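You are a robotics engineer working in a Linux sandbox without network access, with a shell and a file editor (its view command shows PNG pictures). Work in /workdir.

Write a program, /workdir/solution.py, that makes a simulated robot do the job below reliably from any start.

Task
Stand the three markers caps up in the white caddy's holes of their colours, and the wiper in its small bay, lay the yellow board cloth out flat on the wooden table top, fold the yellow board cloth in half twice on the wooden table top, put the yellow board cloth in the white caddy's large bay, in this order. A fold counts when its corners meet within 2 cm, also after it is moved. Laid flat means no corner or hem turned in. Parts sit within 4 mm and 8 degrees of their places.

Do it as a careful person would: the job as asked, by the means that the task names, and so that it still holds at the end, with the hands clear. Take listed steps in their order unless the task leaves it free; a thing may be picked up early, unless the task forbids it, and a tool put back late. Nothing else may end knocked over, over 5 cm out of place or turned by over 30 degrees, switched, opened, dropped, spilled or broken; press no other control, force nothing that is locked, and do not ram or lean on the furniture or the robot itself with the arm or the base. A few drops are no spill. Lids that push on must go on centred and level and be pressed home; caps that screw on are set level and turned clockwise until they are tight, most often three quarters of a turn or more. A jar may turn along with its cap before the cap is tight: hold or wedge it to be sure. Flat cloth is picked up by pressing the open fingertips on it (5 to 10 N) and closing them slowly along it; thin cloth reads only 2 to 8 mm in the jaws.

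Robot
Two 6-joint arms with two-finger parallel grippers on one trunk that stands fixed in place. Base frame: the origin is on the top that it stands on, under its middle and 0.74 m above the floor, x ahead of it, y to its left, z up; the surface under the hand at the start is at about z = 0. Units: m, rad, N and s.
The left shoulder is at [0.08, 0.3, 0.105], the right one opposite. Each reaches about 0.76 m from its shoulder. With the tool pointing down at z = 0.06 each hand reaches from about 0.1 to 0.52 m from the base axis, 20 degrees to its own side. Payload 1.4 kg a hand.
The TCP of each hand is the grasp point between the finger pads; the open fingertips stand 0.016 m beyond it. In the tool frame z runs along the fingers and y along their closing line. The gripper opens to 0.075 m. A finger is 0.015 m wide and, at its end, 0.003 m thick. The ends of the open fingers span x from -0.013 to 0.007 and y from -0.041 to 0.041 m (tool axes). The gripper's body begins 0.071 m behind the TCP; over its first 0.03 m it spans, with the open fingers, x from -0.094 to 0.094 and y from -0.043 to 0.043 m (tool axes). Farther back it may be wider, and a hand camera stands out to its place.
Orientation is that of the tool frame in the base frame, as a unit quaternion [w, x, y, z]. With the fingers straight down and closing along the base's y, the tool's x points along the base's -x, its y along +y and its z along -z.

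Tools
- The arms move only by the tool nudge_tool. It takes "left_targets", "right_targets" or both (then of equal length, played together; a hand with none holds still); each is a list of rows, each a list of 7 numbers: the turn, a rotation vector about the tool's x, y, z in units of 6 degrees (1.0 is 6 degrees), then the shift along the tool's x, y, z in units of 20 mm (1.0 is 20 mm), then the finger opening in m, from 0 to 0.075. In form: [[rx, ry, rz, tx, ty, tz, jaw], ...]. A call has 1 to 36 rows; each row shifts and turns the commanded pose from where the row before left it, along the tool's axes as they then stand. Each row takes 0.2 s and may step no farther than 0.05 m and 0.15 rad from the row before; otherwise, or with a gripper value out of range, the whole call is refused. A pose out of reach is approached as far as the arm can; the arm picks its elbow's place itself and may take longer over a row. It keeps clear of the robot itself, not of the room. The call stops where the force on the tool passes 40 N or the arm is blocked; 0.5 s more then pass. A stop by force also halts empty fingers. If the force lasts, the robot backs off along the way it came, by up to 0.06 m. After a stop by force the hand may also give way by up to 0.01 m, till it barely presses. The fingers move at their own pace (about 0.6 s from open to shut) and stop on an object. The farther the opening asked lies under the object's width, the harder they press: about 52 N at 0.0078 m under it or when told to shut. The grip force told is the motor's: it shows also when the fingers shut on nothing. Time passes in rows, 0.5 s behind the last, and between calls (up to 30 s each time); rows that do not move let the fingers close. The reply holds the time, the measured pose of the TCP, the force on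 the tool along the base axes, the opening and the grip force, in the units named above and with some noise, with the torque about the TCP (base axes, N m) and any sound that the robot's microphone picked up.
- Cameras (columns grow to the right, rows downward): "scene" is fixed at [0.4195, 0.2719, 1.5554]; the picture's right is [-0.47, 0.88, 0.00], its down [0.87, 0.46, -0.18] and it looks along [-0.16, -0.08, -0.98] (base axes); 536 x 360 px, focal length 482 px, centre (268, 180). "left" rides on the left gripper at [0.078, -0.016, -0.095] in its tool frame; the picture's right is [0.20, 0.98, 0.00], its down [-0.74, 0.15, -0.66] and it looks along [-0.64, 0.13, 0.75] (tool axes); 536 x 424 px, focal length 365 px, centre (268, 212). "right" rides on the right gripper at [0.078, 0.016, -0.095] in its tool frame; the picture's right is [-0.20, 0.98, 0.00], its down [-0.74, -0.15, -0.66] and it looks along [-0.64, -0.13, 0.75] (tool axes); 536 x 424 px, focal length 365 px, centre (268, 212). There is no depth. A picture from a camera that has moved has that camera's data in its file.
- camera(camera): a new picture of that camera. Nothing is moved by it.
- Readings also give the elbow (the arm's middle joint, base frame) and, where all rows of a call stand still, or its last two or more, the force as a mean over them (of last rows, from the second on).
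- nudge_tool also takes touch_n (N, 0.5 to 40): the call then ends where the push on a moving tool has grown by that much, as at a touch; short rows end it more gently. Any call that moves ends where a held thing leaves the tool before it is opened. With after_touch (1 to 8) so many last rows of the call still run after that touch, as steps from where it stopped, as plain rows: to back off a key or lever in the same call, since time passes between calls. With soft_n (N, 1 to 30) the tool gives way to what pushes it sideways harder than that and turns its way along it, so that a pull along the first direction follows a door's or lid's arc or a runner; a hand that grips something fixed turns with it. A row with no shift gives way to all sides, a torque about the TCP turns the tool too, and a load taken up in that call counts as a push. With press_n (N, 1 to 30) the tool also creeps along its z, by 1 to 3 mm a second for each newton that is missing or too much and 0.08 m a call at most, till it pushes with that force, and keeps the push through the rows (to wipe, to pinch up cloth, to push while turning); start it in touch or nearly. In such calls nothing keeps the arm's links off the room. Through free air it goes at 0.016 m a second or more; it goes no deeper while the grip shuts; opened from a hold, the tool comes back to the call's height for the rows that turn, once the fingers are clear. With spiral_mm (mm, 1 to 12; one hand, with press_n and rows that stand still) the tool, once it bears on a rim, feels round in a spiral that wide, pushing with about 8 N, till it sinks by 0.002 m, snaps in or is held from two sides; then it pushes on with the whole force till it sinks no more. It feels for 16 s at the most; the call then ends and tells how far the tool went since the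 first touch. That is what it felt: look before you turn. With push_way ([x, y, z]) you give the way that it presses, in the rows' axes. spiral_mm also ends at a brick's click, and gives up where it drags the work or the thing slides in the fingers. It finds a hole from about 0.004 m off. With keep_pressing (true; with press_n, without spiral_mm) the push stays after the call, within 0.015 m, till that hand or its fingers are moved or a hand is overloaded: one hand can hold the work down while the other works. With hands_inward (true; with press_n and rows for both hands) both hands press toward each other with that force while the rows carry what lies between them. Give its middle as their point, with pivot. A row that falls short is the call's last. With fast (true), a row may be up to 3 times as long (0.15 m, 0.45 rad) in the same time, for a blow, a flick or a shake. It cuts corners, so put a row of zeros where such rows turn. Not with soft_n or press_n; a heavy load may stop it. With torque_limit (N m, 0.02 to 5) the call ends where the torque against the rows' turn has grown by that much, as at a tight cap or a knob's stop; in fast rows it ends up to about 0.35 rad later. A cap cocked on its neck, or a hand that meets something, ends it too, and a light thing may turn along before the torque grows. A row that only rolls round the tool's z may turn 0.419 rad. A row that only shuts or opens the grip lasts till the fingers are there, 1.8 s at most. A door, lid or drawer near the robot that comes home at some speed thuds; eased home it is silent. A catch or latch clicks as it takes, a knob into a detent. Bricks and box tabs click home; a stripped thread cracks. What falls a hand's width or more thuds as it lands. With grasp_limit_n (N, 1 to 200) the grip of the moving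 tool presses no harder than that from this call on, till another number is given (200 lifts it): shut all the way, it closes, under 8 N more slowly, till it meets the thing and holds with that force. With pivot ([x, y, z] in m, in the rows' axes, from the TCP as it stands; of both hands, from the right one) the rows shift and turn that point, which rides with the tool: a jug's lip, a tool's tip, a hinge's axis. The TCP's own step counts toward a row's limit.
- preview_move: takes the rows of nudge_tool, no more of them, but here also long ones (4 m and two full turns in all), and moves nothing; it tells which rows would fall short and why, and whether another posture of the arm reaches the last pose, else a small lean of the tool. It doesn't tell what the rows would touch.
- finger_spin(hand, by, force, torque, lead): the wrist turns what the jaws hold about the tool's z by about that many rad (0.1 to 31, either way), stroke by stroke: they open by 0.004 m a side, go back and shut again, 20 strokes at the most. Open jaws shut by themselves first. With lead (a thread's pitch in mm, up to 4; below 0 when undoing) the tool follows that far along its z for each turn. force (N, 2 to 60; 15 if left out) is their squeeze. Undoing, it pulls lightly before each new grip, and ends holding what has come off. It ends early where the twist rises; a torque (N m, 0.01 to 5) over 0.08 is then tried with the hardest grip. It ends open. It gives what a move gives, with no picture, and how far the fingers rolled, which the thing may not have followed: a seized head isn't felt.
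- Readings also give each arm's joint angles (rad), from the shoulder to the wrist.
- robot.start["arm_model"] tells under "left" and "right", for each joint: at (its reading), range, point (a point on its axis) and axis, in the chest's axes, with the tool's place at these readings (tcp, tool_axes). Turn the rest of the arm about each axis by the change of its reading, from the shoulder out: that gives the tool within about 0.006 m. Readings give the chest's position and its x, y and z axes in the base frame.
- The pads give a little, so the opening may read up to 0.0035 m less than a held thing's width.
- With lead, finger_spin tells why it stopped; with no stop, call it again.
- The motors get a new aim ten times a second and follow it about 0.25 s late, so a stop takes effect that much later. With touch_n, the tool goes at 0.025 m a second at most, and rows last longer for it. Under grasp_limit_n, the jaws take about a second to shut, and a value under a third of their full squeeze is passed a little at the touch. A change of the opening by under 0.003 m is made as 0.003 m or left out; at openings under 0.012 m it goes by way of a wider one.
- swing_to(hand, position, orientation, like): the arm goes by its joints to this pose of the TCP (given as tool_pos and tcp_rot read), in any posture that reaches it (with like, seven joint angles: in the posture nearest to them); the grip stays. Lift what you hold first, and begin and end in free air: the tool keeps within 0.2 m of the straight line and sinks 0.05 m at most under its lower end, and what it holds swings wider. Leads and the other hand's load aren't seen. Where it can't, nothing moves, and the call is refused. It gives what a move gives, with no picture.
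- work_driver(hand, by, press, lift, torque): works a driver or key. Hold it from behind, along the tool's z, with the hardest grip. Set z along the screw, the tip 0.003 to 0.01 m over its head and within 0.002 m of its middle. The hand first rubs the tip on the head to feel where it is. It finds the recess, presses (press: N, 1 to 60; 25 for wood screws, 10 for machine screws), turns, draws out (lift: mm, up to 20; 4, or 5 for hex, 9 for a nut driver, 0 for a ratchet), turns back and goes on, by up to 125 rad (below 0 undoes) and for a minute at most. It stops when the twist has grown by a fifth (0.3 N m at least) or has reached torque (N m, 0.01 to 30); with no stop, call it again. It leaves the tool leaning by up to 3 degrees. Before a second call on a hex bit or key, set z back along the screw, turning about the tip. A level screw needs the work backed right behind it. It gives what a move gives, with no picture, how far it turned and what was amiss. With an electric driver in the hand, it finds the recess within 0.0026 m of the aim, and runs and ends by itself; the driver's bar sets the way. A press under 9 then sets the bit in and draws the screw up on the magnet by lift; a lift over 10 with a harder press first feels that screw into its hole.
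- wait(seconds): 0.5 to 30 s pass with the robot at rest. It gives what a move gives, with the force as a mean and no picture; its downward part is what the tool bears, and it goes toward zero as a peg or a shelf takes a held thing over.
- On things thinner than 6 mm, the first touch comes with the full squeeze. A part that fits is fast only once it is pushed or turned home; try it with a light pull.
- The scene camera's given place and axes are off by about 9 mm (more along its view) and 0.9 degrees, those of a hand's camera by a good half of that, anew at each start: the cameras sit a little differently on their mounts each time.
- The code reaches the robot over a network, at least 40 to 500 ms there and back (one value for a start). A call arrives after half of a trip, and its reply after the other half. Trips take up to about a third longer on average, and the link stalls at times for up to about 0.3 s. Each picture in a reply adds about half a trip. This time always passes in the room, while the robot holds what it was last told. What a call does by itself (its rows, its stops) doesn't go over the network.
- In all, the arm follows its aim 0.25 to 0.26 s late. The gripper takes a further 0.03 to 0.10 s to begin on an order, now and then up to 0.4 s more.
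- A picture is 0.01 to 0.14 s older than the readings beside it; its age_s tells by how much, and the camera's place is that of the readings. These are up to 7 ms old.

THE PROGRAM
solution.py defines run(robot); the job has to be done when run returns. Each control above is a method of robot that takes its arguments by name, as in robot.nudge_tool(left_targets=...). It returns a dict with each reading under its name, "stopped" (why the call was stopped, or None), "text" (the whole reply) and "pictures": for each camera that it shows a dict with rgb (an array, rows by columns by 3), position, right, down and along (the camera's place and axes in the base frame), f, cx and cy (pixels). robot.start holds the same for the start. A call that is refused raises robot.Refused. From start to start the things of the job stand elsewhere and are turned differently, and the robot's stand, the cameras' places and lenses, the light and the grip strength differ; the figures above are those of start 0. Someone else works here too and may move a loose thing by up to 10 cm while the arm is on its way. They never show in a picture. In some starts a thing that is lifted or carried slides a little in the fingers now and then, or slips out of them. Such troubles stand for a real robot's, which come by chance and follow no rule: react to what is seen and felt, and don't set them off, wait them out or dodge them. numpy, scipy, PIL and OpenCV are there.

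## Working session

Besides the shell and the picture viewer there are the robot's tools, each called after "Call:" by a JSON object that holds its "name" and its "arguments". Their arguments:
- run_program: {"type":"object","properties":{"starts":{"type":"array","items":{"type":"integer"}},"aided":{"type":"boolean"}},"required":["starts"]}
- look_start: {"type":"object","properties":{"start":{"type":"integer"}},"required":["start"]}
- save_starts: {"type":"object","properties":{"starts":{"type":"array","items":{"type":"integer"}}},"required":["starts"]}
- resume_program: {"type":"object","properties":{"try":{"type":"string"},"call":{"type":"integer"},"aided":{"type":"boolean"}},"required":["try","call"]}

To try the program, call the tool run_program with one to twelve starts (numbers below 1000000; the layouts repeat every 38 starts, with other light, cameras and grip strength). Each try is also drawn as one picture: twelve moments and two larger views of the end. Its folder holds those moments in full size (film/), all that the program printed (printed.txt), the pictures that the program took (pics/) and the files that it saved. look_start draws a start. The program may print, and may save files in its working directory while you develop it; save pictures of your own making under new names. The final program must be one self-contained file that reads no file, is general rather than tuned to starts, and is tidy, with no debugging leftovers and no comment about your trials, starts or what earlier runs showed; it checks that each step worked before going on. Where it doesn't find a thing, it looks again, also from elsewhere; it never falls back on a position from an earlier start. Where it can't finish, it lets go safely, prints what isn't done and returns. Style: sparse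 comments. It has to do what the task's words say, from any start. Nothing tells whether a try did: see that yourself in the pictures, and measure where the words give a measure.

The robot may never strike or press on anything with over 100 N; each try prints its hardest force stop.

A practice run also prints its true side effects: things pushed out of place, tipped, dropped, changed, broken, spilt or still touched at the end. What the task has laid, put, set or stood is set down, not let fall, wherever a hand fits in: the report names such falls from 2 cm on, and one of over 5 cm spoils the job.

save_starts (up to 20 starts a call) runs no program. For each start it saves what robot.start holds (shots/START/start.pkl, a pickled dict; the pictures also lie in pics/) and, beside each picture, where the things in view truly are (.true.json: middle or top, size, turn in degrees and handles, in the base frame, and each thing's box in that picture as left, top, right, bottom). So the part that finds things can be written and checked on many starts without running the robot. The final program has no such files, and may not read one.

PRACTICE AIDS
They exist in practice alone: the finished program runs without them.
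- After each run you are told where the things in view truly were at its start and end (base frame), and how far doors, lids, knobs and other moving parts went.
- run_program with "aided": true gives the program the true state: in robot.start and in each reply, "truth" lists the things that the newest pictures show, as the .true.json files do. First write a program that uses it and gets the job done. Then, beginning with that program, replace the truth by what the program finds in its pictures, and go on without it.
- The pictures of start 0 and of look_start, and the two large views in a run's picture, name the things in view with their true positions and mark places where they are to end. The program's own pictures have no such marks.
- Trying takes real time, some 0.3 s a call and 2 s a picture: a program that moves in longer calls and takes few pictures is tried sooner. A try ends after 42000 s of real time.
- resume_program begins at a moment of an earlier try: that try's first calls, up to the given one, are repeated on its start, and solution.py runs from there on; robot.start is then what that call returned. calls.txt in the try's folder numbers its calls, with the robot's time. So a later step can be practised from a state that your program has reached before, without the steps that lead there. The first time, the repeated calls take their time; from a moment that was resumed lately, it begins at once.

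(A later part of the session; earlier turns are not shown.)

```bash
cd /workdir; cat dev/src/a_base.py dev/src/b_motion.py
```

```text
"""Tidies markers, a wiper and a board cloth into a caddy with a two-armed robot."""
from contextlib import suppress
from itertools import chain, product

import cv2
import numpy as np
from scipy import ndimage
from scipy.optimize import least_squares
from scipy.spatial.transform import Rotation

UP = np.array([0.0, 0.0, 1.0])
DOWN = np.diag([-1.0, 1.0, -1.0])
JOINTS = [0, 1, 3, 4, 5, 6]
JAW_OPEN = 0.075
TIP = 0.016
rad = np.radians


class Failed(Exception):
    """A step could not be done."""


class Setback(Failed):
    """Something went amiss that another try may mend."""


def rot(vector):
    return cv2.Rodrigues(np.array(vector, float))[0]


def rotvec(matrix):
    return Rotation.from_matrix(matrix).as_rotvec()


def nearest_rotation(matrix):
    u, _, v = np.linalg.svd(matrix)
    return u @ v


def unit(vector):
    return np.asarray(vector, float) / (np.linalg.norm(vector) + 1e-12)


def distance(a, b):
    return float(np.linalg.norm(np.subtract(a, b)))


def wrap(angle, period=2 * np.pi):
    return (angle + period / 2) % period - period / 2


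def bearing(vector):
    return float(np.arctan2(vector[1], vector[0]))


def heading(angle):
    return np.array([np.cos(angle), np.sin(angle), 0.0])


def at_height(point, z):
    return np.array([point[0], point[1], z], float)


def frame(position, axes):
    pose = np.eye(4)
    pose[:3, :3], pose[:3, 3] = axes, position
    return pose


def flat_frame(x, y, yaw, z=0.0):
    return frame([x, y, z], rot(yaw * UP))


def twist(vector):
    return frame(vector[3:6], rot(vector[:3]))


def inverse(pose):
    return frame(-pose[:3, :3].T @ pose[:3, 3], pose[:3, :3].T)


def apply(pose, points):
    return np.asarray(points, float) @ pose[:3, :3].T + pose[:3, 3]


def shifted(pose, shift):
    return frame(pose[:3, 3] + shift, pose[:3, :3])


def blend(a, b, share):
    turn = rotvec(a[:3, :3].T @ b[:3, :3])
    return frame(a[:3, 3] + share * (b[:3, 3] - a[:3, 3]), a[:3, :3] @ rot(share * turn))


def pointing(position, yaw, lean=0.0):
    """Tool pose with the fingers down, leaning forward along yaw; the jaws close across yaw."""
    return frame(position, rot(yaw * UP) @ rot([0, -lean, 0]) @ DOWN)


class Camera:
    def __init__(self, pose, picture):
        self.pose, self.f = pose, picture["f"]
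        self.centre = np.array([picture["cx"], picture["cy"]]) - 0.5
        self.position = pose[:3, 3]

    def project(self, points):
        local = (np.asarray(points, float) - self.position) @ self.pose[:3, :3]
        return local[..., :2] / np.maximum(local[..., 2:], 1e-3) * self.f + self.centre

    def on_plane(self, pixels, z):
        flat = (np.asarray(pixels, float) - self.centre) / self.f
        rays = np.concatenate([flat, np.ones_like(flat[..., :1])], -1) @ self.pose[:3, :3].T
        return self.position + rays * (z - self.position[2]) / np.minimum(rays[..., 2:], -1e-3)


def given_pose(picture):
    axes = np.array([picture["right"], picture["down"], picture["along"]]).T
    return frame(picture["position"], nearest_rotation(axes))


class Arm:
    """Kinematics of one arm. Its joint offsets and camera mount are calibrated while it works."""

    def __init__(self, side, start):
        model, chest = start["arm_model"][side], np.array(start["chest position"])
        self.side = side
        self.at = np.array(model["at"])[JOINTS]
        self.limits = np.array(model["range"])[JOINTS]
        self.points = np.array(model["point"])[JOINTS] + chest
        self.axes = np.array([unit(a) for a in np.array(model["axis"])[JOINTS]])
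        self.home = frame(model["tcp"] + chest, nearest_rotation(np.array(model["tool_axes"]).T))
        self.base = at_height(self.points[0], 0.0)
        self.offsets = np.zeros(6)
        self.jaw = start[side + "_width"]
        self.load = np.zeros((0, 3))
        self.read(start)
        self.given_mount = inverse(self.read_pose) @ given_pose(start["pictures"][side])
        self.mount = self.given_mount

    def read(self, reply):
        w, x, y, z = reply[self.side + "_tcp_rot"]
        self.read_pose = frame(reply[self.side + "_tool_pos"], Rotation.from_quat([x, y, z, w]).as_matrix())
        self.joints = np.array(reply[self.side + "_joint angles"])[JOINTS]
        self.width = reply[self.side + "_width"]

    def links(self, joints):
        pose, points, axes = np.eye(4), [], []
        for point, axis, angle in zip(self.points, self.axes, joints - self.at):
            points.append(apply(pose, point))
            axes.append(pose[:3, :3] @ axis)
            turn = rot(axis * angle)
            pose = pose @ frame(point - turn @ point, turn)
        return pose @ self.home, np.array(points), np.array(axes)

    def forward(self, joints):
        return self.links(joints)[0]

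    def skeleton(self, joints):
        """Points along the links, the hand and its camera."""
        pose, points, _ = self.links(joints + self.offsets)
        bends = np.r_[points, apply(pose, [[0, 0, -0.1], [0.1, 0, -0.11], [0, 0, -0.09], [0, 0, -0.02]])]
        return np.concatenate([np.linspace(a, b, int(distance(a, b) / 0.025) + 2) for a, b in zip(bends, bends[1:])])

    def correction(self, joints, offsets=None):
        offsets = self.offsets if offsets is None else offsets
        return self.forward(joints + offsets) @ inverse(self.forward(joints))

    @property
    def pose(self):
        return self.correction(self.joints) @ self.read_pose

    @property
    def position(self):
        return self.pose[:3, 3]

    def solve(self, goal, seed=None, margin=0.02):
        """Joint readings that put the true tool at the goal, or None."""
        if seed is None:
            toward = bearing(goal[:3, 3] - self.base) * self.axes[0, 2]
            seed = [toward, 0.5, 1.4, 1.2, 1.57, 0.0]
        joints, sizes = np.array(seed, float), [np.inf] * 4
        for _ in range(40):
            pose, points, axes = self.links(joints + self.offsets)
            error = np.r_[goal[:3, 3] - pose[:3, 3], 0.3 * rotvec(goal[:3, :3] @ pose[:3, :3].T)]
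            sizes.append(np.linalg.norm(error))
            if sizes[-1] < 1e-4:
                return joints
            if sizes[-1] > 0.9 * sizes[-5]:
                break
            jacobian = np.c_[np.cross(axes, pose[:3, 3] - points), 0.3 * axes].T
            step = np.linalg.solve(jacobian.T @ jacobian + 2e-5 * np.eye(6), jacobian.T @ error)
            step *= min(1.0, 0.5 / np.abs(step).max())
            joints = np.clip(joints + step, self.limits[:, 0] + margin, self.limits[:, 1] - margin)
        return None

    def within_reach(self, goal, seed=None, margin=0.05):
        """The goal, leaning away from the arm's base (or back) by as little as it takes to reach it."""
        across = np.cross(unit(at_height(goal[:3, 3], 0.0) - self.base), UP)
        for lean in rad([0, 4, 8, 12, 16, 20, -8, 25, 30, -16, 36, 42, 50, 60, 70]):
            pose = frame(goal[:3, 3], rot(across * lean) @ goal[:3, :3])
            if self.solve(pose, seed, margin) is not None:
                return pose
        raise Setback(f"the {self.side} hand cannot reach {np.round(goal[:3, 3], 2)}")

    def trace(self, poses, joints):
        """Joint readings along straight lines through the poses."""
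        route, count = [], 4 if len(poses) < 5 else 1
        for a, b in zip(poses, poses[1:]):
            for k in range(count):
                joints = self.solve(blend(a, b, (k + 1) / count), joints, margin=-0.03)
                if joints is None:
                    raise Setback(f"the {self.side} hand cannot reach {np.round(b[:3, 3], 2)}")
                route.append(joints)
        return route


CLUTTER_TOP, ARM_GAP = 0.095, 0.125
HAND_POINTS = np.array([(x, y * side, z) for side in (-1, 1) for x, y, z in (
    (0, 0.04, TIP), (-0.094, 0.043, -0.071), (0.1, 0.043, -0.071), (0.11, 0.03, -0.11), (-0.04, 0.04, -0.18))])


class Body:
    """Moves the arms through true poses and keeps their readings."""

    def __init__(self, robot):
        self.robot = robot
        self.left, self.right = Arm("left", robot.start), Arm("right", robot.start)
        self.reply = robot.start
        self.posts = []

    def call(self, tool, **arguments):
        reply = getattr(self.robot, tool)(**arguments)
        if "clock" in reply:
            self.reply = reply
            self.left.read(reply)
            self.right.read(reply)
        return reply

    def play(self, paths, openings=None, **options):
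        """Runs paths of read poses, one row a pose. Returns why it stopped early, or None."""
        rows = {}
        for arm, path in paths.items():
            steps = [inverse(a) @ b for a, b in zip([arm.read_pose] + path, path)]
            jaws = [arm.jaw] * len(path) if openings is None else arm.jaw * np.array(openings)
            arm.jaw = jaws[-1]
            rows[arm.side + "_targets"] = [[*map(float, rotvec(s[:3, :3]) / rad(6)), *map(float, s[:3, 3] / 0.02), float(jaw)]
                                           for s, jaw in zip(steps, jaws)]
        for first in range(0, len(next(iter(rows.values()))), 36):
            stopped = self.call("nudge_tool", **{k: v[first:first + 36] for k, v in rows.items()}, **options)["stopped"]
            if stopped:
                return stopped
        return None

    def follow(self, routes, speed, spin=0.66, **options):
        """Runs equally long lists of joint readings together, in rows that start and end softly."""
        curves = {arm: [arm.read_pose] + [arm.forward(joints) for joints in route] for arm, route in routes.items()}
        cost = np.max([[max(distance(a[:3, 3], b[:3, 3]) / speed, np.linalg.norm(rotvec(a[:3, :3].T @ b[:3, :3])) / spin, 1e-6)
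                        for a, b in zip(curve, curve[1:])] for curve in curves.values()], 0)
        times = np.r_[0, np.cumsum(cost)]
        count = int(np.ceil(times[-1] / 0.2))
        weights = np.ones(count + 1 if count > 1 else 1)
        weights[[0, -1]] = 0.5
        marks = np.interp(np.cumsum(weights) / weights.sum() * times[-1], times, np.arange(len(times)))
        indices = np.minimum(marks.astype(int), len(cost) - 1)
        return self.play({arm: [blend(curve[i], curve[i + 1], m - i) for i, m in zip(indices, marks)]
                          for arm, curve in curves.items()}, **options)

    def glide(self, routes, speed=0.15, **options):
        """Straight lines through the true poses of each arm's route."""
        return self.follow({arm: arm.trace([arm.pose] + route, arm.joints) for arm, route in routes.items()}, speed, **options)

    def go(self, arm, *route, speed=0.15, **options):
        return self.glide({arm: list(route)}, speed, **options)

    def miss(self, arm, goal):
        """How far, seen from above, the load or else the TCP is from where the goal would have it."""
        points = arm.load if len(arm.load) else np.zeros((1, 3))
        return np.linalg.norm((apply(arm.pose, points) - apply(goal, points))[:, :2], axis=1).max()

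    def settle(self, arm, goal, tolerance=0.001, tries=4):
        """Friction holds each joint back, but by the same amount whenever it comes from the same side."""
        route = arm.trace([arm.pose, goal, shifted(goal, -0.01 * UP)], arm.joints)
        joints, side = route[3], np.sign(route[-1] - route[3])
        if np.abs(joints - arm.joints).max() > 0.06:
            self.follow({arm: route[:3] + [joints - 0.02 * side]}, 0.1)
        for _ in range(tries):
            self.play({arm: [arm.forward(joints - back * side) for back in (0.018, 0.018, 0.011, 0.005, 0)]})
            if self.miss(arm, goal) < tolerance and abs(arm.position[2] - goal[2, 3]) < 0.003:
                break

    def grip(self, jaws, rows=1, **options):
        for arm, jaw in jaws.items():
            arm.jaw = jaw
        return self.play({arm: [arm.read_pose] * rows for arm in jaws}, **options)

    def other(self, arm):
        return self.right if arm is self.left else self.left

    def apart(self, postures):
        """Whether the arms keep clear of each other; an arm that is not named stays as it is."""
        left, right = (arm.skeleton(postures.get(arm, arm.joints)) for arm in (self.left, self.right))
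        return np.linalg.norm(left[:, None] - right, axis=2).min() > ARM_GAP

    def headroom(self, arm, joints):
        """How far the hand and its load are above whatever may stand on the table."""
        points = apply(arm.forward(joints + arm.offsets), np.r_[HAND_POINTS, arm.load])
        tops = np.full(len(points), CLUTTER_TOP)
        for post in self.posts:
            tops = np.maximum(tops, post[2] + np.minimum(0.02, 0.18 - 4 * np.linalg.norm(points[:, :2] - post[:2], axis=1)))
        return float((points[:, 2] - tops).min())

    def rise(self, arm, joints):
        """Joint readings on the way straight up from these ones until the hand is clear."""
        route, start = [joints], arm.forward(joints + arm.offsets)
        for height in np.arange(0.015, 0.2, 0.015):
            if self.headroom(arm, route[-1]) > 0:
                break
            pose = arm.within_reach(shifted(start, UP * height), route[-1], margin=0.0)
            route.append(arm.solve(pose, route[-1], margin=0.0))
        return route

    def passage(self, arm, goal):
        """Joint readings that lead up, over everything and down to the goal's joint readings."""
        up, down = self.rise(arm, arm.joints), self.rise(arm, goal)[::-1]
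        shares = np.linspace(0, 1, 17)[1:-1, None]
        for hump in np.arange(0, 0.8, 0.05):
            over = up[-1] + shares * (down[0] - up[-1]) - hump * np.sin(np.pi * shares) * np.eye(6)[1]
            if min(self.headroom(arm, joints) for joints in over) > -0.003:
                break
        return up[1:] + list(over) + down

    def travel(self, goals, speed=0.22):
        """Takes each arm to a pose or to joint readings, from free air to free air."""
        routes = {}
        for arm, goal in goals.items():
            joints = goal if np.ndim(goal) == 1 else arm.solve(goal)
            if joints is None:
                raise Setback(f"the {arm.side} hand cannot reach {np.round(goal[:3, 3], 2)}")
            routes[arm] = self.passage(arm, joints)
        longest = max(map(len, routes.values()))
        stopped = self.follow({arm: route + route[-1:] * (longest - len(route)) for arm, route in routes.items()}, speed)
        if stopped:
            raise Setback(f"an arm was stopped on its way: {stopped}")
```

```bash
cd /workdir; cat dev/src/c_vision.py dev/src/d_things.py dev/src/e_calibration.py
```

```text
WOOD = np.array([0.17, 0.0, -0.31])
COLOURS = ("red", "green", "blue")
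FINGERTIP = np.array([0.0055, 0.0016, 0.0165])
FINGER_FACES = (
    [(0.006, 0, 0.017), (0.006, 0.0035, 0.017), (0.006, 0.0075, -0.01), (0.005, 0.026, -0.047), (0.008, 0.027, -0.085),
     (0.008, 0, -0.085)],
    [(0.006, 0, 0.017), (-0.006, 0, 0.015), (-0.0215, 0, -0.002), (-0.043, 0, -0.038), (-0.045, 0, -0.07),
     (0.008, 0, -0.085)])


def sample(image, pixels, outside=0.0):
    flat = np.ascontiguousarray(pixels, np.float32).reshape(-1, pixels.shape[-2], 2)
    values = cv2.remap(image, flat, None, cv2.INTER_LINEAR, borderValue=(outside,) * 4)
    return values.reshape(pixels.shape[:-1] + image.shape[2:])


def finger_points(points, width, sign):
    return (np.array(points, float) + [0, width / 2, 0]) * [1, sign, 1]


class View:
    """A picture, the pose that it was taken from, and its colours relative to white."""

    def __init__(self, picture, arm=None, cast=None):
        self.picture, self.arm = picture, arm
        self.grey = cv2.GaussianBlur(picture["rgb"].astype(np.float32), (0, 0), 0.6)
        self.log = np.log(self.grey + 4) - np.float32(0 if cast is None else cast)
        self.clear = np.ones(self.grey.shape[:2], np.float32)
        self.measured = given_pose(picture) if arm is None else None
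        if arm is not None:
            self.joints, self.width = arm.joints, arm.width
            self.read_pose = given_pose(picture) @ inverse(arm.given_mount)
            self.mask_fingers()

    def mask_fingers(self):
        fingers = np.zeros(self.clear.shape, np.uint8)
        for sign in (-1, 1):
            for face in FINGER_FACES:
                outline = self.tool_camera.project(finger_points(face, self.width, sign))
                cv2.fillPoly(fingers, [np.round(outline).astype(np.int32)], 1)
        fingers[int(self.tool_camera.project([0.022, 0.0, -0.071])[1]):] = 1
        self.clear = np.float32(1 - cv2.dilate(fingers, np.ones((7, 7), np.uint8)))

    def mask_arm(self, arm):
        camera = self.camera
        for point in arm.skeleton(arm.joints):
            depth = (point - camera.position) @ camera.pose[:3, 2]
            if depth > 0.06:
                cv2.circle(self.clear, np.round(camera.project(point)).astype(int).tolist(), int(0.055 * camera.f / depth), 0, -1)

    @property
    def tool_camera(self):
        return Camera(self.arm.mount, self.picture)

    @property
    def camera(self):
        if self.measured is not None:
            return Camera(self.measured, self.picture)
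        return Camera(self.arm.correction(self.joints) @ self.read_pose @ self.arm.mount, self.picture)

    def likeness(self, colour):
        """From 0 to 1 for each pixel; 0.5 is the colour's border."""
        a, b = self.log[..., 0] - self.log[..., 1], self.log[..., 2] - self.log[..., 1]
        margin = {
            "red": lambda: np.minimum(a + 0.7 * b, a - b) - 0.3,
            "green": lambda: -a - np.maximum(b, 0) * 1.5 - 0.22,
            "blue": lambda: b - np.maximum(a, 0) - 0.25,
            "orange": lambda: np.minimum(a - 0.37, -b - 0.25),
            "yellow": lambda: -b - 1.2 * np.maximum(np.abs(a - 0.14) - 0.08, 0) - 0.55,
            "wood": lambda: 0.17 - np.hypot(a - WOOD[0], b - WOOD[2]),
            "white": lambda: 0.16 - np.hypot(a, b),
        }[colour]()
        return np.float32(np.clip(0.5 + 2.5 * margin, 0, 1))

    def blobs(self, colour, z, smallest, largest):
        """Outlines, on the plane at height z, of the patches of a colour with an area in this range."""
        mask = np.uint8(self.likeness(colour) * self.clear > 0.5)
        mask = cv2.morphologyEx(mask, cv2.MORPH_CLOSE, np.ones((3, 3), np.uint8))
        camera, found = self.camera, []
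        for contour in cv2.findContours(mask, cv2.RETR_EXTERNAL, cv2.CHAIN_APPROX_NONE)[0]:
            if len(contour) >= 6:
                blob = Blob(contour[:, 0], camera, z)
                blob.cut = bool(sample(self.clear, blob.pixels[:, None] + [[2, 0], [-2, 0], [0, 2], [0, -2]]).min() < 0.5)
                if smallest < blob.area < largest:
                    found.append(blob)
        return found


def find_fingertip(brightness, expected):
    """The pixel of the dark finger's tip near the expected one, or None."""
    x, y = np.round(expected).astype(int)
    if y < 50 or not 50 < x < brightness.shape[1] - 50:
        return None
    window = cv2.resize(brightness[y - 50:y + 70, x - 50:x + 50], None, fx=4, fy=4)
    dark, light = np.percentile(window, 3), np.median(window[:60])
    labels = ndimage.label(window < 0.6 * dark + 0.4 * light)[0]
    if light < 1.6 * dark or not labels[-1].any():
        return None
    rows, columns = np.nonzero(labels == np.bincount(labels[-1])[1:].argmax() + 1)
    top = columns[rows < rows.min() + 12]
    if rows.min() < 8 or np.ptp(top) > 56 or np.ptp(columns[rows < rows.min() + 60]) > 110:
        return None
    return np.array([(top.mean() + 0.5) / 4 + x - 50.5, rows.min() / 4 + y - 50.5])


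class Blob:
    def __init__(self, pixels, camera, z):
        self.pixels, self.cut = pixels, False
        self.outline = camera.on_plane(pixels, z)
        moments = cv2.moments(np.float32(self.outline[:, :2] * 1000))
        total = max(moments["m00"], 1e-6)
        self.area = total * 1e-6
        self.centre = np.array([moments["m10"] / total / 1000, moments["m01"] / total / 1000, z])
        self.axis = 0.5 * np.arctan2(2 * moments["mu11"], moments["mu20"] - moments["mu02"])


class Plan:
    """A grid on the table, for top views."""

    def __init__(self, x_range, y_range, step):
        self.step, self.origin = step, np.array([x_range[0], y_range[0]])
        self.x, self.y = np.meshgrid(np.arange(*x_range, step), np.arange(*y_range, step))

    def draw(self, view, image, z=0.0, outside=0.0):
        return sample(image, view.camera.project(np.stack([self.x, self.y, np.full_like(self.x, z)], -1)), outside)

    def to_table(self, cells):
        return np.asarray(cells, float) * self.step + self.origin

    def to_cells(self, points):
        return (np.asarray(points, float)[..., :2] - self.origin) / self.step


def colour_cast(views):
    """What light and camera add to the log colours, taken from the table's wood."""
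    plan = Plan((0.1, 0.45), (-0.1, 0.55), 0.005)
    logs = np.concatenate([plan.draw(v, np.log(v.grey + 4))[plan.draw(v, v.clear) > 0.99] for v in views])
    chroma = logs - logs[:, 1:2]
    typical = np.median(chroma, 0)
    for _ in range(5):
        typical = np.median(chroma[np.linalg.norm(chroma - typical, axis=1) < 0.15], 0)
    return typical - WOOD


def match_edges(view, image, camera, points, tangents, reach):
    """For each model point in sight, the strongest edge within reach pixels along its normal."""
    pixels = camera.project(points)
    along = camera.project(points + 1e-3 * tangents) - pixels
    along /= np.linalg.norm(along, axis=1, keepdims=True) + 1e-9
    normals = along[:, ::-1] * [-1, 1]
    steps = np.arange(-reach - 1, reach + 1.01, 0.5)
    lines = pixels[:, None] + normals[:, None] * steps[None, :, None]
    profiles = sum(sample(image, lines + k * along[:, None]) for k in (-2, 0, 2)).reshape(*lines.shape[:2], -1) / 3
    slope = np.linalg.norm(profiles[:, 2:] - profiles[:, :-2], axis=2)
    left, middle, right = slope[:, :-2], slope[:, 1:-1], slope[:, 2:]
    steps = steps[2:-2]
    usable = sample(view.clear, lines) > 0.99
    score = middle * np.exp(-0.5 * (steps / reach) ** 2) * (middle >= left) * (middle > right)
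    score *= usable[:, :-4] & usable[:, 4:]
    best = np.arange(len(points)), score.argmax(1)
    offset = steps[best[1]] + 0.25 * (left - right)[best] / np.minimum((left - 2 * middle + right)[best], -1e-6)
    in_sight = usable[:, len(steps) // 2 + 2]
    good = in_sight & (score[best] > 0.035)
    return good, pixels + normals * offset[:, None], normals, int(in_sight.sum())


class Fit:
    """A thing's pose fitted to edges in pictures. spread is how far its six freedoms (turns, then shifts,
    in the axes of pivot) may be from the guess; model(eye) gives the edges that are seen from eye."""

    def __init__(self, sights, model, guess, spread, stages, pivot=None):
        pivot = guess if pivot is None else pivot
        spread, rest = np.array(spread, float), inverse(pivot) @ guess
        state = np.zeros(6)
        self.pose, self.share, self.count, self.covariance = guess, 0.0, 0, np.diag(spread ** 2)
        for colour, reach in stages:
            matches, total = [], 0
            for view, camera in sights:
                points, tangents = model(apply(inverse(self.pose), camera.position))
                image = view.log if colour is None else view.likeness(colour)
                good, pixels, normals, seen = match_edges(view, image, camera, apply(self.pose, points),
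                                                          tangents @ self.pose[:3, :3].T, reach)
                matches.append((camera, points[good], pixels[good], normals[good]))
                total += seen
            if sum(len(m[1]) for m in matches) < 10:
                self.share, self.count = 0.0, 0
                return

            def misses(x):
                pose = pivot @ twist(x * spread) @ rest
                return np.concatenate([((c.project(apply(pose, p)) - u) * n).sum(1) for c, p, u, n in matches])

            scale = reach / 4
            for _ in range(5):
                miss = misses(state)
                weight = 1 / (1 + (miss / scale) ** 2) / (2 * scale) ** 2
                jacobian = np.array([misses(state + 1e-3 * e) - miss for e in np.eye(6)]).T / 1e-3
                normal = jacobian.T * weight @ jacobian + np.eye(6)
                state = state - np.linalg.solve(normal, jacobian.T * weight @ miss + state)
            self.pose = pivot @ twist(state * spread) @ rest
            self.count = int((np.abs(misses(state)) < 0.9).sum())
            self.share = self.count / max(total, 1)
            self.covariance = np.linalg.inv(normal) * np.outer(spread, spread)


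def segments(pairs, spacing):
    points, tangents = [], []
    for a, b in np.array(pairs, float):
        count = max(2, int(distance(a, b) / spacing))
        points.append(a + (b - a) * (np.arange(count)[:, None] + 1) / (count + 1))
        tangents.append(np.tile(unit(b - a), (count, 1)))
    return np.concatenate(points), np.concatenate(tangents)


def arc(centre, radius, first, second, angles):
    cos, sin = np.cos(angles)[:, None], np.sin(angles)[:, None]
    return centre + radius * (cos * first + sin * second), cos * second - sin * first


def joined(parts):
    return tuple(np.concatenate(column) for column in zip(*parts))


# The caddy's frame: origin under its middle, x from the holes toward the large bay.
CADDY_HALF = np.array([0.1535, 0.097])
RIM_TOP, DECK_TOP, BLOCK_TOP, BAY_FLOOR = 0.0275, 0.0154, 0.05, 0.005
LARGE_BAY, BAY_HALF = np.array([0.0567, 0.0, BAY_FLOOR]), 0.093
SMALL_BAY = np.array([-0.0737, 0.0, BAY_FLOOR])
HOLES = np.array([[-0.1314, y, BLOCK_TOP] for y in (-0.06, 0.0, 0.06)])
RING_RADII = (0.0178, 0.0114)
CADDY_SOLIDS = np.array([
    [(-0.0402, -0.097, 0), (0.1535, -0.0932, RIM_TOP)], [(-0.0402, 0.0932, 0), (0.1535, 0.097, RIM_TOP)],
    [(-0.0402, -0.097, 0), (-0.0364, 0.097, RIM_TOP)], [(0.1497, -0.097, 0), (0.1535, 0.097, RIM_TOP)],
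    [(-0.1535, -0.097, 0), (-0.1093, 0.097, BLOCK_TOP)], [(-0.1034, -0.097, 0), (-0.0963, 0.097, DECK_TOP)],
    [(-0.1034, -0.097, 0), (-0.0402, -0.0576, DECK_TOP)], [(-0.1034, 0.0576, 0), (-0.0402, 0.097, DECK_TOP)]])

# A marker's frame: origin at its foot, x toward its cap.
MARKER_LENGTH, MARKER_RADIUS, TOP_RADIUS = 0.134, 0.0092, 0.0066
BAND_FROM, BAND_TO, CAP_FROM, TAPER_FROM = 0.0315, 0.05, 0.088, 0.122
CAP_MIDDLE, BAND_MIDDLE = (CAP_FROM + MARKER_LENGTH) / 2, (BAND_FROM + BAND_TO) / 2

# The wiper's frame: origin under its middle, x along it.
WIPER_HALF = np.array([0.056, 0.021])
WIPER_TOP, FELT_TOP, WIPER_ROUNDING = 0.0286, 0.0046, 0.003

FREE = [0.08] * 3 + [0.03] * 3
ON_TABLE = [0.002, 0.002, 0.2, 0.02, 0.02, 0.001]


def rectangle(x0, x1, y, z):
    corners = [(x0, -y, z), (x1, -y, z), (x1, y, z), (x0, y, z)]
    return list(zip(corners, corners[1:] + corners[:1]))


def ring_edges(eye=None):
    angles = np.arange(20) * np.pi / 10
    return joined(arc(hole, radius, *np.eye(3)[:2], angles) for hole in HOLES for radius in RING_RADII)


def caddy_edges(eye):
    lines = (rectangle(-0.0402, 0.1535, 0.097, RIM_TOP) + rectangle(-0.0364, 0.1497, 0.0932, RIM_TOP)
             + rectangle(-0.1535, -0.1093, 0.097, BLOCK_TOP) + rectangle(-0.0963, -0.0511, 0.0576, DECK_TOP)
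             + [rectangle(-0.1034, -0.0402, 0.097, DECK_TOP)[k] for k in (0, 2, 3)])
    points, tangents = joined([segments(lines, 0.008), ring_edges()])
    crossings = (CADDY_SOLIDS[None] + [[3e-4], [-3e-4]] - points[:, None, None]) / (eye - points + 1e-9)[:, None, None]
    enter, leave = crossings.min(2).max(2), crossings.max(2).min(2)
    seen = ~((enter < leave) & (leave > 0) & (enter < 1)).any(1)
    return points[seen], tangents[seen]


def marker_axes(eye):
    facing = unit(eye * [0, 1, 1])
    return np.array([1.0, 0, 0]), facing, np.cross([1.0, 0, 0], facing)


def marker_edges(eye):
    axis, facing, side = marker_axes(eye)
    grazing = np.arccos(min(MARKER_RADIUS / np.linalg.norm(eye[1:]), 1.0))
    lines = []
    for sign in (-1, 1):
        out = MARKER_RADIUS * (np.cos(grazing) * facing + sign * np.sin(grazing) * side)
        lines.append((axis * 0.006 + out, axis * TAPER_FROM + out))
    near = np.linspace(-0.75, 0.75, 15) * grazing
    circles = [arc(axis * s, MARKER_RADIUS, facing, side, near) for s in (BAND_FROM, BAND_TO, CAP_FROM)]
    circles.append(arc(axis * 0.001, MARKER_RADIUS - 0.0007, facing, side, near))
    top = np.linspace(-1.2, 1.2, 15) + (np.pi if eye[0] > MARKER_LENGTH else 0)
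    return joined([segments(lines, 0.005), *circles, arc(axis * MARKER_LENGTH, TOP_RADIUS, facing, side, top)])


def marker_paint(eye):
    """Points on and beside a marker, +1 where it is coloured and -1 where it is not."""
    axis, facing, side = marker_axes(eye)
    along = np.arange(0.004, MARKER_LENGTH, 0.004)
    painted = np.where(((along > BAND_FROM) & (along < BAND_TO)) | (along > CAP_FROM), 1.0, -1.0)
    parts = [(np.outer(along, axis) + MARKER_RADIUS * (np.cos(a) * facing + np.sin(a) * side), painted) for a in (-0.7, 0, 0.7)]
    cap = np.outer(along[along > CAP_FROM], axis)
    parts += [(cap + sign * side * (MARKER_RADIUS + 0.002), -np.ones(len(cap))) for sign in (-1, 1)]
    beyond = np.pi if eye[0] > MARKER_LENGTH else 0
    for radius, gap, label in ((TOP_RADIUS - 0.002, -0.001, 1), (TOP_RADIUS + 0.002, 0.001, -1)):
        points = arc(axis * (MARKER_LENGTH + gap), radius, facing, side, np.linspace(-1, 1, 9) + beyond)[0]
        parts.append((points, np.full(9, label)))
    return joined(parts)


def wiper_edges(eye):
    """The outline of the wiper's orange shell, a box with rounded edges."""
    middle = np.array([0, 0, (WIPER_TOP + FELT_TOP) / 2])
    half = np.r_[WIPER_HALF, (WIPER_TOP - FELT_TOP) / 2] - WIPER_ROUNDING
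    lines = []
    for k, axis in enumerate(np.eye(3)):
        for first in np.eye(3)[(k + 1) % 3] * [[1], [-1]]:
            for second in np.eye(3)[(k + 2) % 3] * [[1], [-1]]:
                centre = middle + (first + second) * half
                if ((eye - centre) @ first > WIPER_ROUNDING) != ((eye - centre) @ second > WIPER_ROUNDING):
                    out = unit(np.cross(axis, eye - centre))
                    out *= WIPER_ROUNDING * np.sign(out @ (first + second))
                    lines.append((centre + out - axis * half, centre + out + axis * half))
    return segments(lines, 0.003)


def find_rings(view, colour):
    """The middles of the patches of a colour that have a hole and lie on white."""
    white, likeness, found = view.likeness("white"), view.likeness(colour), []
    for blob in view.blobs(colour, BLOCK_TOP, 1e-4, 6e-3):
        middle = view.camera.project(blob.centre)
        spokes = blob.pixels - middle
        around = middle + 1.1 * spokes + 1.5 * spokes / (np.linalg.norm(spokes, axis=1, keepdims=True) + 1e-9)
        hollow = sample(likeness, middle + 0.85 * spokes).mean() - sample(likeness, middle + 0.2 * spokes).mean()
        if not blob.cut and hollow > 0.1 and np.mean(sample(white, around) > 0.4) > 0.25:
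            found.append(blob.centre)
    return found


def rough_caddy(view):
    """The caddy's pose and the colours of its holes from its row of three rings, or None."""
    row, least = None, 0.03
    for trio in product(*([(colour, ring) for ring in find_rings(view, colour)] for colour in COLOURS)):
        for k in range(3):
            a, b, c = trio[k - 1][1], trio[k][1], trio[k - 2][1]
            misfit = 2 * distance((a + c) / 2, b) + 0.7 * abs(distance(a, c) - 0.12)
            if misfit < least:
                row, least = [trio[k - 1], trio[k], trio[k - 2]], misfit
    if row is None:
        return None
    white, options = view.likeness("white") * view.clear, []
    for rings in (row, row[::-1]):
        yaw = bearing(rings[2][1] - rings[0][1]) - np.pi / 2
        pose = flat_frame(*(rings[1][1] - HOLES[1, 0] * heading(yaw))[:2], yaw)
        inside = [(x, y, 0.01) for x in np.linspace(-0.09, 0.12, 12) for y in np.linspace(-0.07, 0.07, 8)]
        options.append((sample(white, view.camera.project(apply(pose, inside))).mean(), pose, [r[0] for r in rings]))
    return max(options, key=lambda option: option[0])[1:]


def caddy_at_rings(view, guess, colours):
    """The guess, moved onto those of its rings that are in sight."""
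    pairs = []
    for colour, hole in zip(colours, apply(guess, HOLES)):
        rings = sorted(find_rings(view, colour), key=lambda ring: distance(ring, hole))
        if rings and distance(rings[0], hole) < 0.13:
            pairs.append((hole, rings[0]))
    if not pairs:
        return guess
    holes, rings = np.transpose(pairs, (1, 0, 2))
    turn = bearing(rings[-1] - rings[0]) - bearing(holes[-1] - holes[0])
    return frame(at_height(rings.mean(0), 0), rot(turn * UP)) @ shifted(guess, -at_height(holes.mean(0), 0))


def fit_caddy(view, guess, search=False):
    """The caddy as this view sees it. With search, the guess is only good at the rings."""
    sights = [(view, view.camera)]
    if not search:
        return Fit(sights, caddy_edges, guess, FREE, [(None, r) for r in (8, 5, 3, 2)], view.camera.pose)
    pivot = guess @ frame(HOLES[1], np.eye(3))
    rings = Fit(sights, ring_edges, guess, FREE, [(None, r) for r in (8, 6, 4, 3, 2)], pivot).pose
    pivot = rings @ frame(HOLES[1], np.eye(3))
    starts = [pivot @ twist([0, tilt, 0, 0, 0, 0]) @ inverse(pivot) @ rings for tilt in rad([0, -1.5, 1.5, -3, 3])]
    return max((fit_caddy(view, start) for start in starts), key=lambda fit: fit.count)


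def rough_marker(view, colour, caddy=None):
    """A lying marker's pose from its cap and its band, or None."""
    blobs = [b for b in view.blobs(colour, MARKER_RADIUS, 8e-5, 3e-3) if caddy is None or not on_holes(caddy, b.centre)]
    white, camera = view.likeness("white"), view.camera
    best, least = None, 0.02
    for cap in blobs:
        for band in blobs:
            misfit = abs(distance(cap.centre, band.centre) - (CAP_MIDDLE - BAND_MIDDLE))
            if cap.area > 1.25 * band.area and cap.area > 3e-4 and not cap.cut and misfit < least:
                between = band.centre + np.outer([0.3, 0.4, 0.5], cap.centre - band.centre)
                if sample(white, camera.project(between)).mean() > 0.4:
                    best, least = (cap, band), misfit
    if best is None:
        return None
    yaw = bearing(best[0].centre - best[1].centre)
    foot = (best[0].centre + best[1].centre - heading(yaw) * (CAP_MIDDLE + BAND_MIDDLE)) / 2
    return flat_frame(foot[0], foot[1], yaw, MARKER_RADIUS)


def on_holes(caddy, point):
    x, y, _ = apply(inverse(caddy), point)
    return abs(x - HOLES[0, 0]) < 0.035 and abs(y) < 0.11


def fit_marker(sights, colour, guess, spread):
    stages = [(colour, 8), (colour, 5), (None, 4), (None, 2), (None, 2)]
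    return Fit(sights, marker_edges, guess, spread, stages, guess @ frame([0.09, 0, 0], np.eye(3)))


def held_marker(view, colour, guess):
    """The fit, in the tool's frame, of the marker between the jaws; it may have slid or turned there."""
    camera = view.tool_camera

    def fit(pose):
        return Fit([(view, camera)], marker_edges, pose, [1e-4, 0.04, 0.01, 0.004, 0.002, 0.003],
                   [(None, r) for r in (6, 4, 2, 2)], pose @ frame([0.1, 0, 0], np.eye(3)))

    fits = [fit(guess)]
    if fits[0].share < 0.8:
        likeness = (view.likeness(colour) - 0.4) * view.clear
        points, labels = marker_paint(apply(inverse(guess), camera.position))
        shifts = np.array([(x, 0, z) for x in np.arange(-0.024, 0.025, 0.002) for z in np.arange(-0.008, 0.009, 0.002)])
        for angle in rad(np.arange(-30, 31, 3)):
            turned = twist([0, angle, 0, 0, 0, 0]) @ guess
            scores = sample(likeness, camera.project(apply(turned, points) + shifts[:, None])) @ labels
            fits.append(fit(shifted(turned, shifts[scores.argmax()])))
    return max(fits, key=lambda fit: fit.share * min(fit.count, 35))


def rough_wiper(view):
    blobs = [b for b in view.blobs("orange", 0.022, 2e-3, 0.014) if not b.cut or b.area > 4.5e-3]
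    if not blobs:
        return None
    blob = max(blobs, key=lambda b: b.area)
    return flat_frame(*blob.centre[:2], blob.axis)


def fit_wiper(sights, guess, spread, reach=16):
    stages = [("orange", r) for r in (reach, 10, 6, 3)] + [(None, 2), (None, 2)]
    return Fit(sights, wiper_edges, guess, spread, stages)


def unpack(pose):
    return np.r_[rotvec(pose[:3, :3]), pose[:3, 3]]


class Calibration:
    """Fits the arms' joint offsets and camera mounts, and the caddy's pose, to views of it and of the open fingers."""

    ARM_SPREAD = [0.03] * 6 + [0.009] * 3 + [0.005] * 3
    SPREAD = np.array(2 * ARM_SPREAD + [0.002, 0.002, 0.3, 0.1, 0.1, 0.002])
    NOISE = np.diag(np.r_[[rad(0.15)] * 3, [0.001] * 3] ** 2)

    def __init__(self, arms, caddy):
        self.arms, self.guess, self.caddy = arms, caddy, caddy
        self.state = np.zeros(len(self.SPREAD))
        self.sightings, self.rings, self.tips = [], [], {}
        self.backdrops = {arm: [] for arm in arms}

    def add_edges(self, view, search=False):
        fit = fit_caddy(view, self.caddy, search)
        if fit.share > 0.62:
            whiten = np.linalg.cholesky(np.linalg.inv(fit.covariance + self.NOISE)).T
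            self.sightings.append((view, inverse(view.camera.pose) @ fit.pose, whiten))

    def add_rings(self, view, colours):
        for colour, hole in zip(colours, HOLES):
            expected = view.camera.project(apply(self.caddy, hole))
            pixels = sorted(map(view.camera.project, find_rings(view, colour)), key=lambda pixel: distance(pixel, expected))
            if pixels and distance(pixels[0], expected) < 130:
                self.rings.append((view, hole, pixels[0]))

    def add_fingers(self, view):
        """Only the fingers stay dark in all pictures."""
        self.backdrops[view.arm].append(view.grey.max(2))
        brightness = np.float32(np.percentile(self.backdrops[view.arm], 80, axis=0))
        for sign in (-1, 1):
            point = finger_points(FINGERTIP, view.width, sign)
            pixel = find_fingertip(brightness, Camera(view.arm.given_mount, view.picture).project(point))
            if pixel is not None:
                self.tips[view.arm, sign] = view, point, pixel

    def split(self, state):
        values = state * self.SPREAD
        arms = {arm: (part[:6], arm.given_mount @ twist(part[6:])) for arm, part in zip(self.arms, values[:24].reshape(2, 12))}
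        return arms, self.guess @ twist(values[24:])

    def misses(self, state):
        arms, caddy = self.split(state)
        eyes = {view: inverse(caddy) @ view.arm.correction(view.joints, arms[view.arm][0]) @ view.read_pose @ arms[view.arm][1]
                for view in {entry[0] for entry in self.sightings + self.rings}}
        edges = [whiten @ unpack(seen @ eyes[view]) for view, seen, whiten in self.sightings]
        rings = [(Camera(eyes[view], view.picture).project(hole) - pixel) / 2 for view, hole, pixel in self.rings]
        tips = [Camera(arms[view.arm][1], view.picture).project(point) - pixel for view, point, pixel in self.tips.values()]
        return np.concatenate([*edges, *rings, *tips, state])

    def solve(self):
        """Updates the arms and returns each view's misfit, in units of its noise."""
        result = least_squares(self.misses, self.state, loss="soft_l1", f_scale=2.0, ftol=1e-3, max_nfev=20)
        self.state = result.x
        arms, self.caddy = self.split(self.state)
        for arm in self.arms:
            arm.offsets, arm.mount = arms[arm]
        return np.sqrt(np.mean(result.fun[:6 * len(self.sightings)].reshape(-1, 6) ** 2, 1))
```

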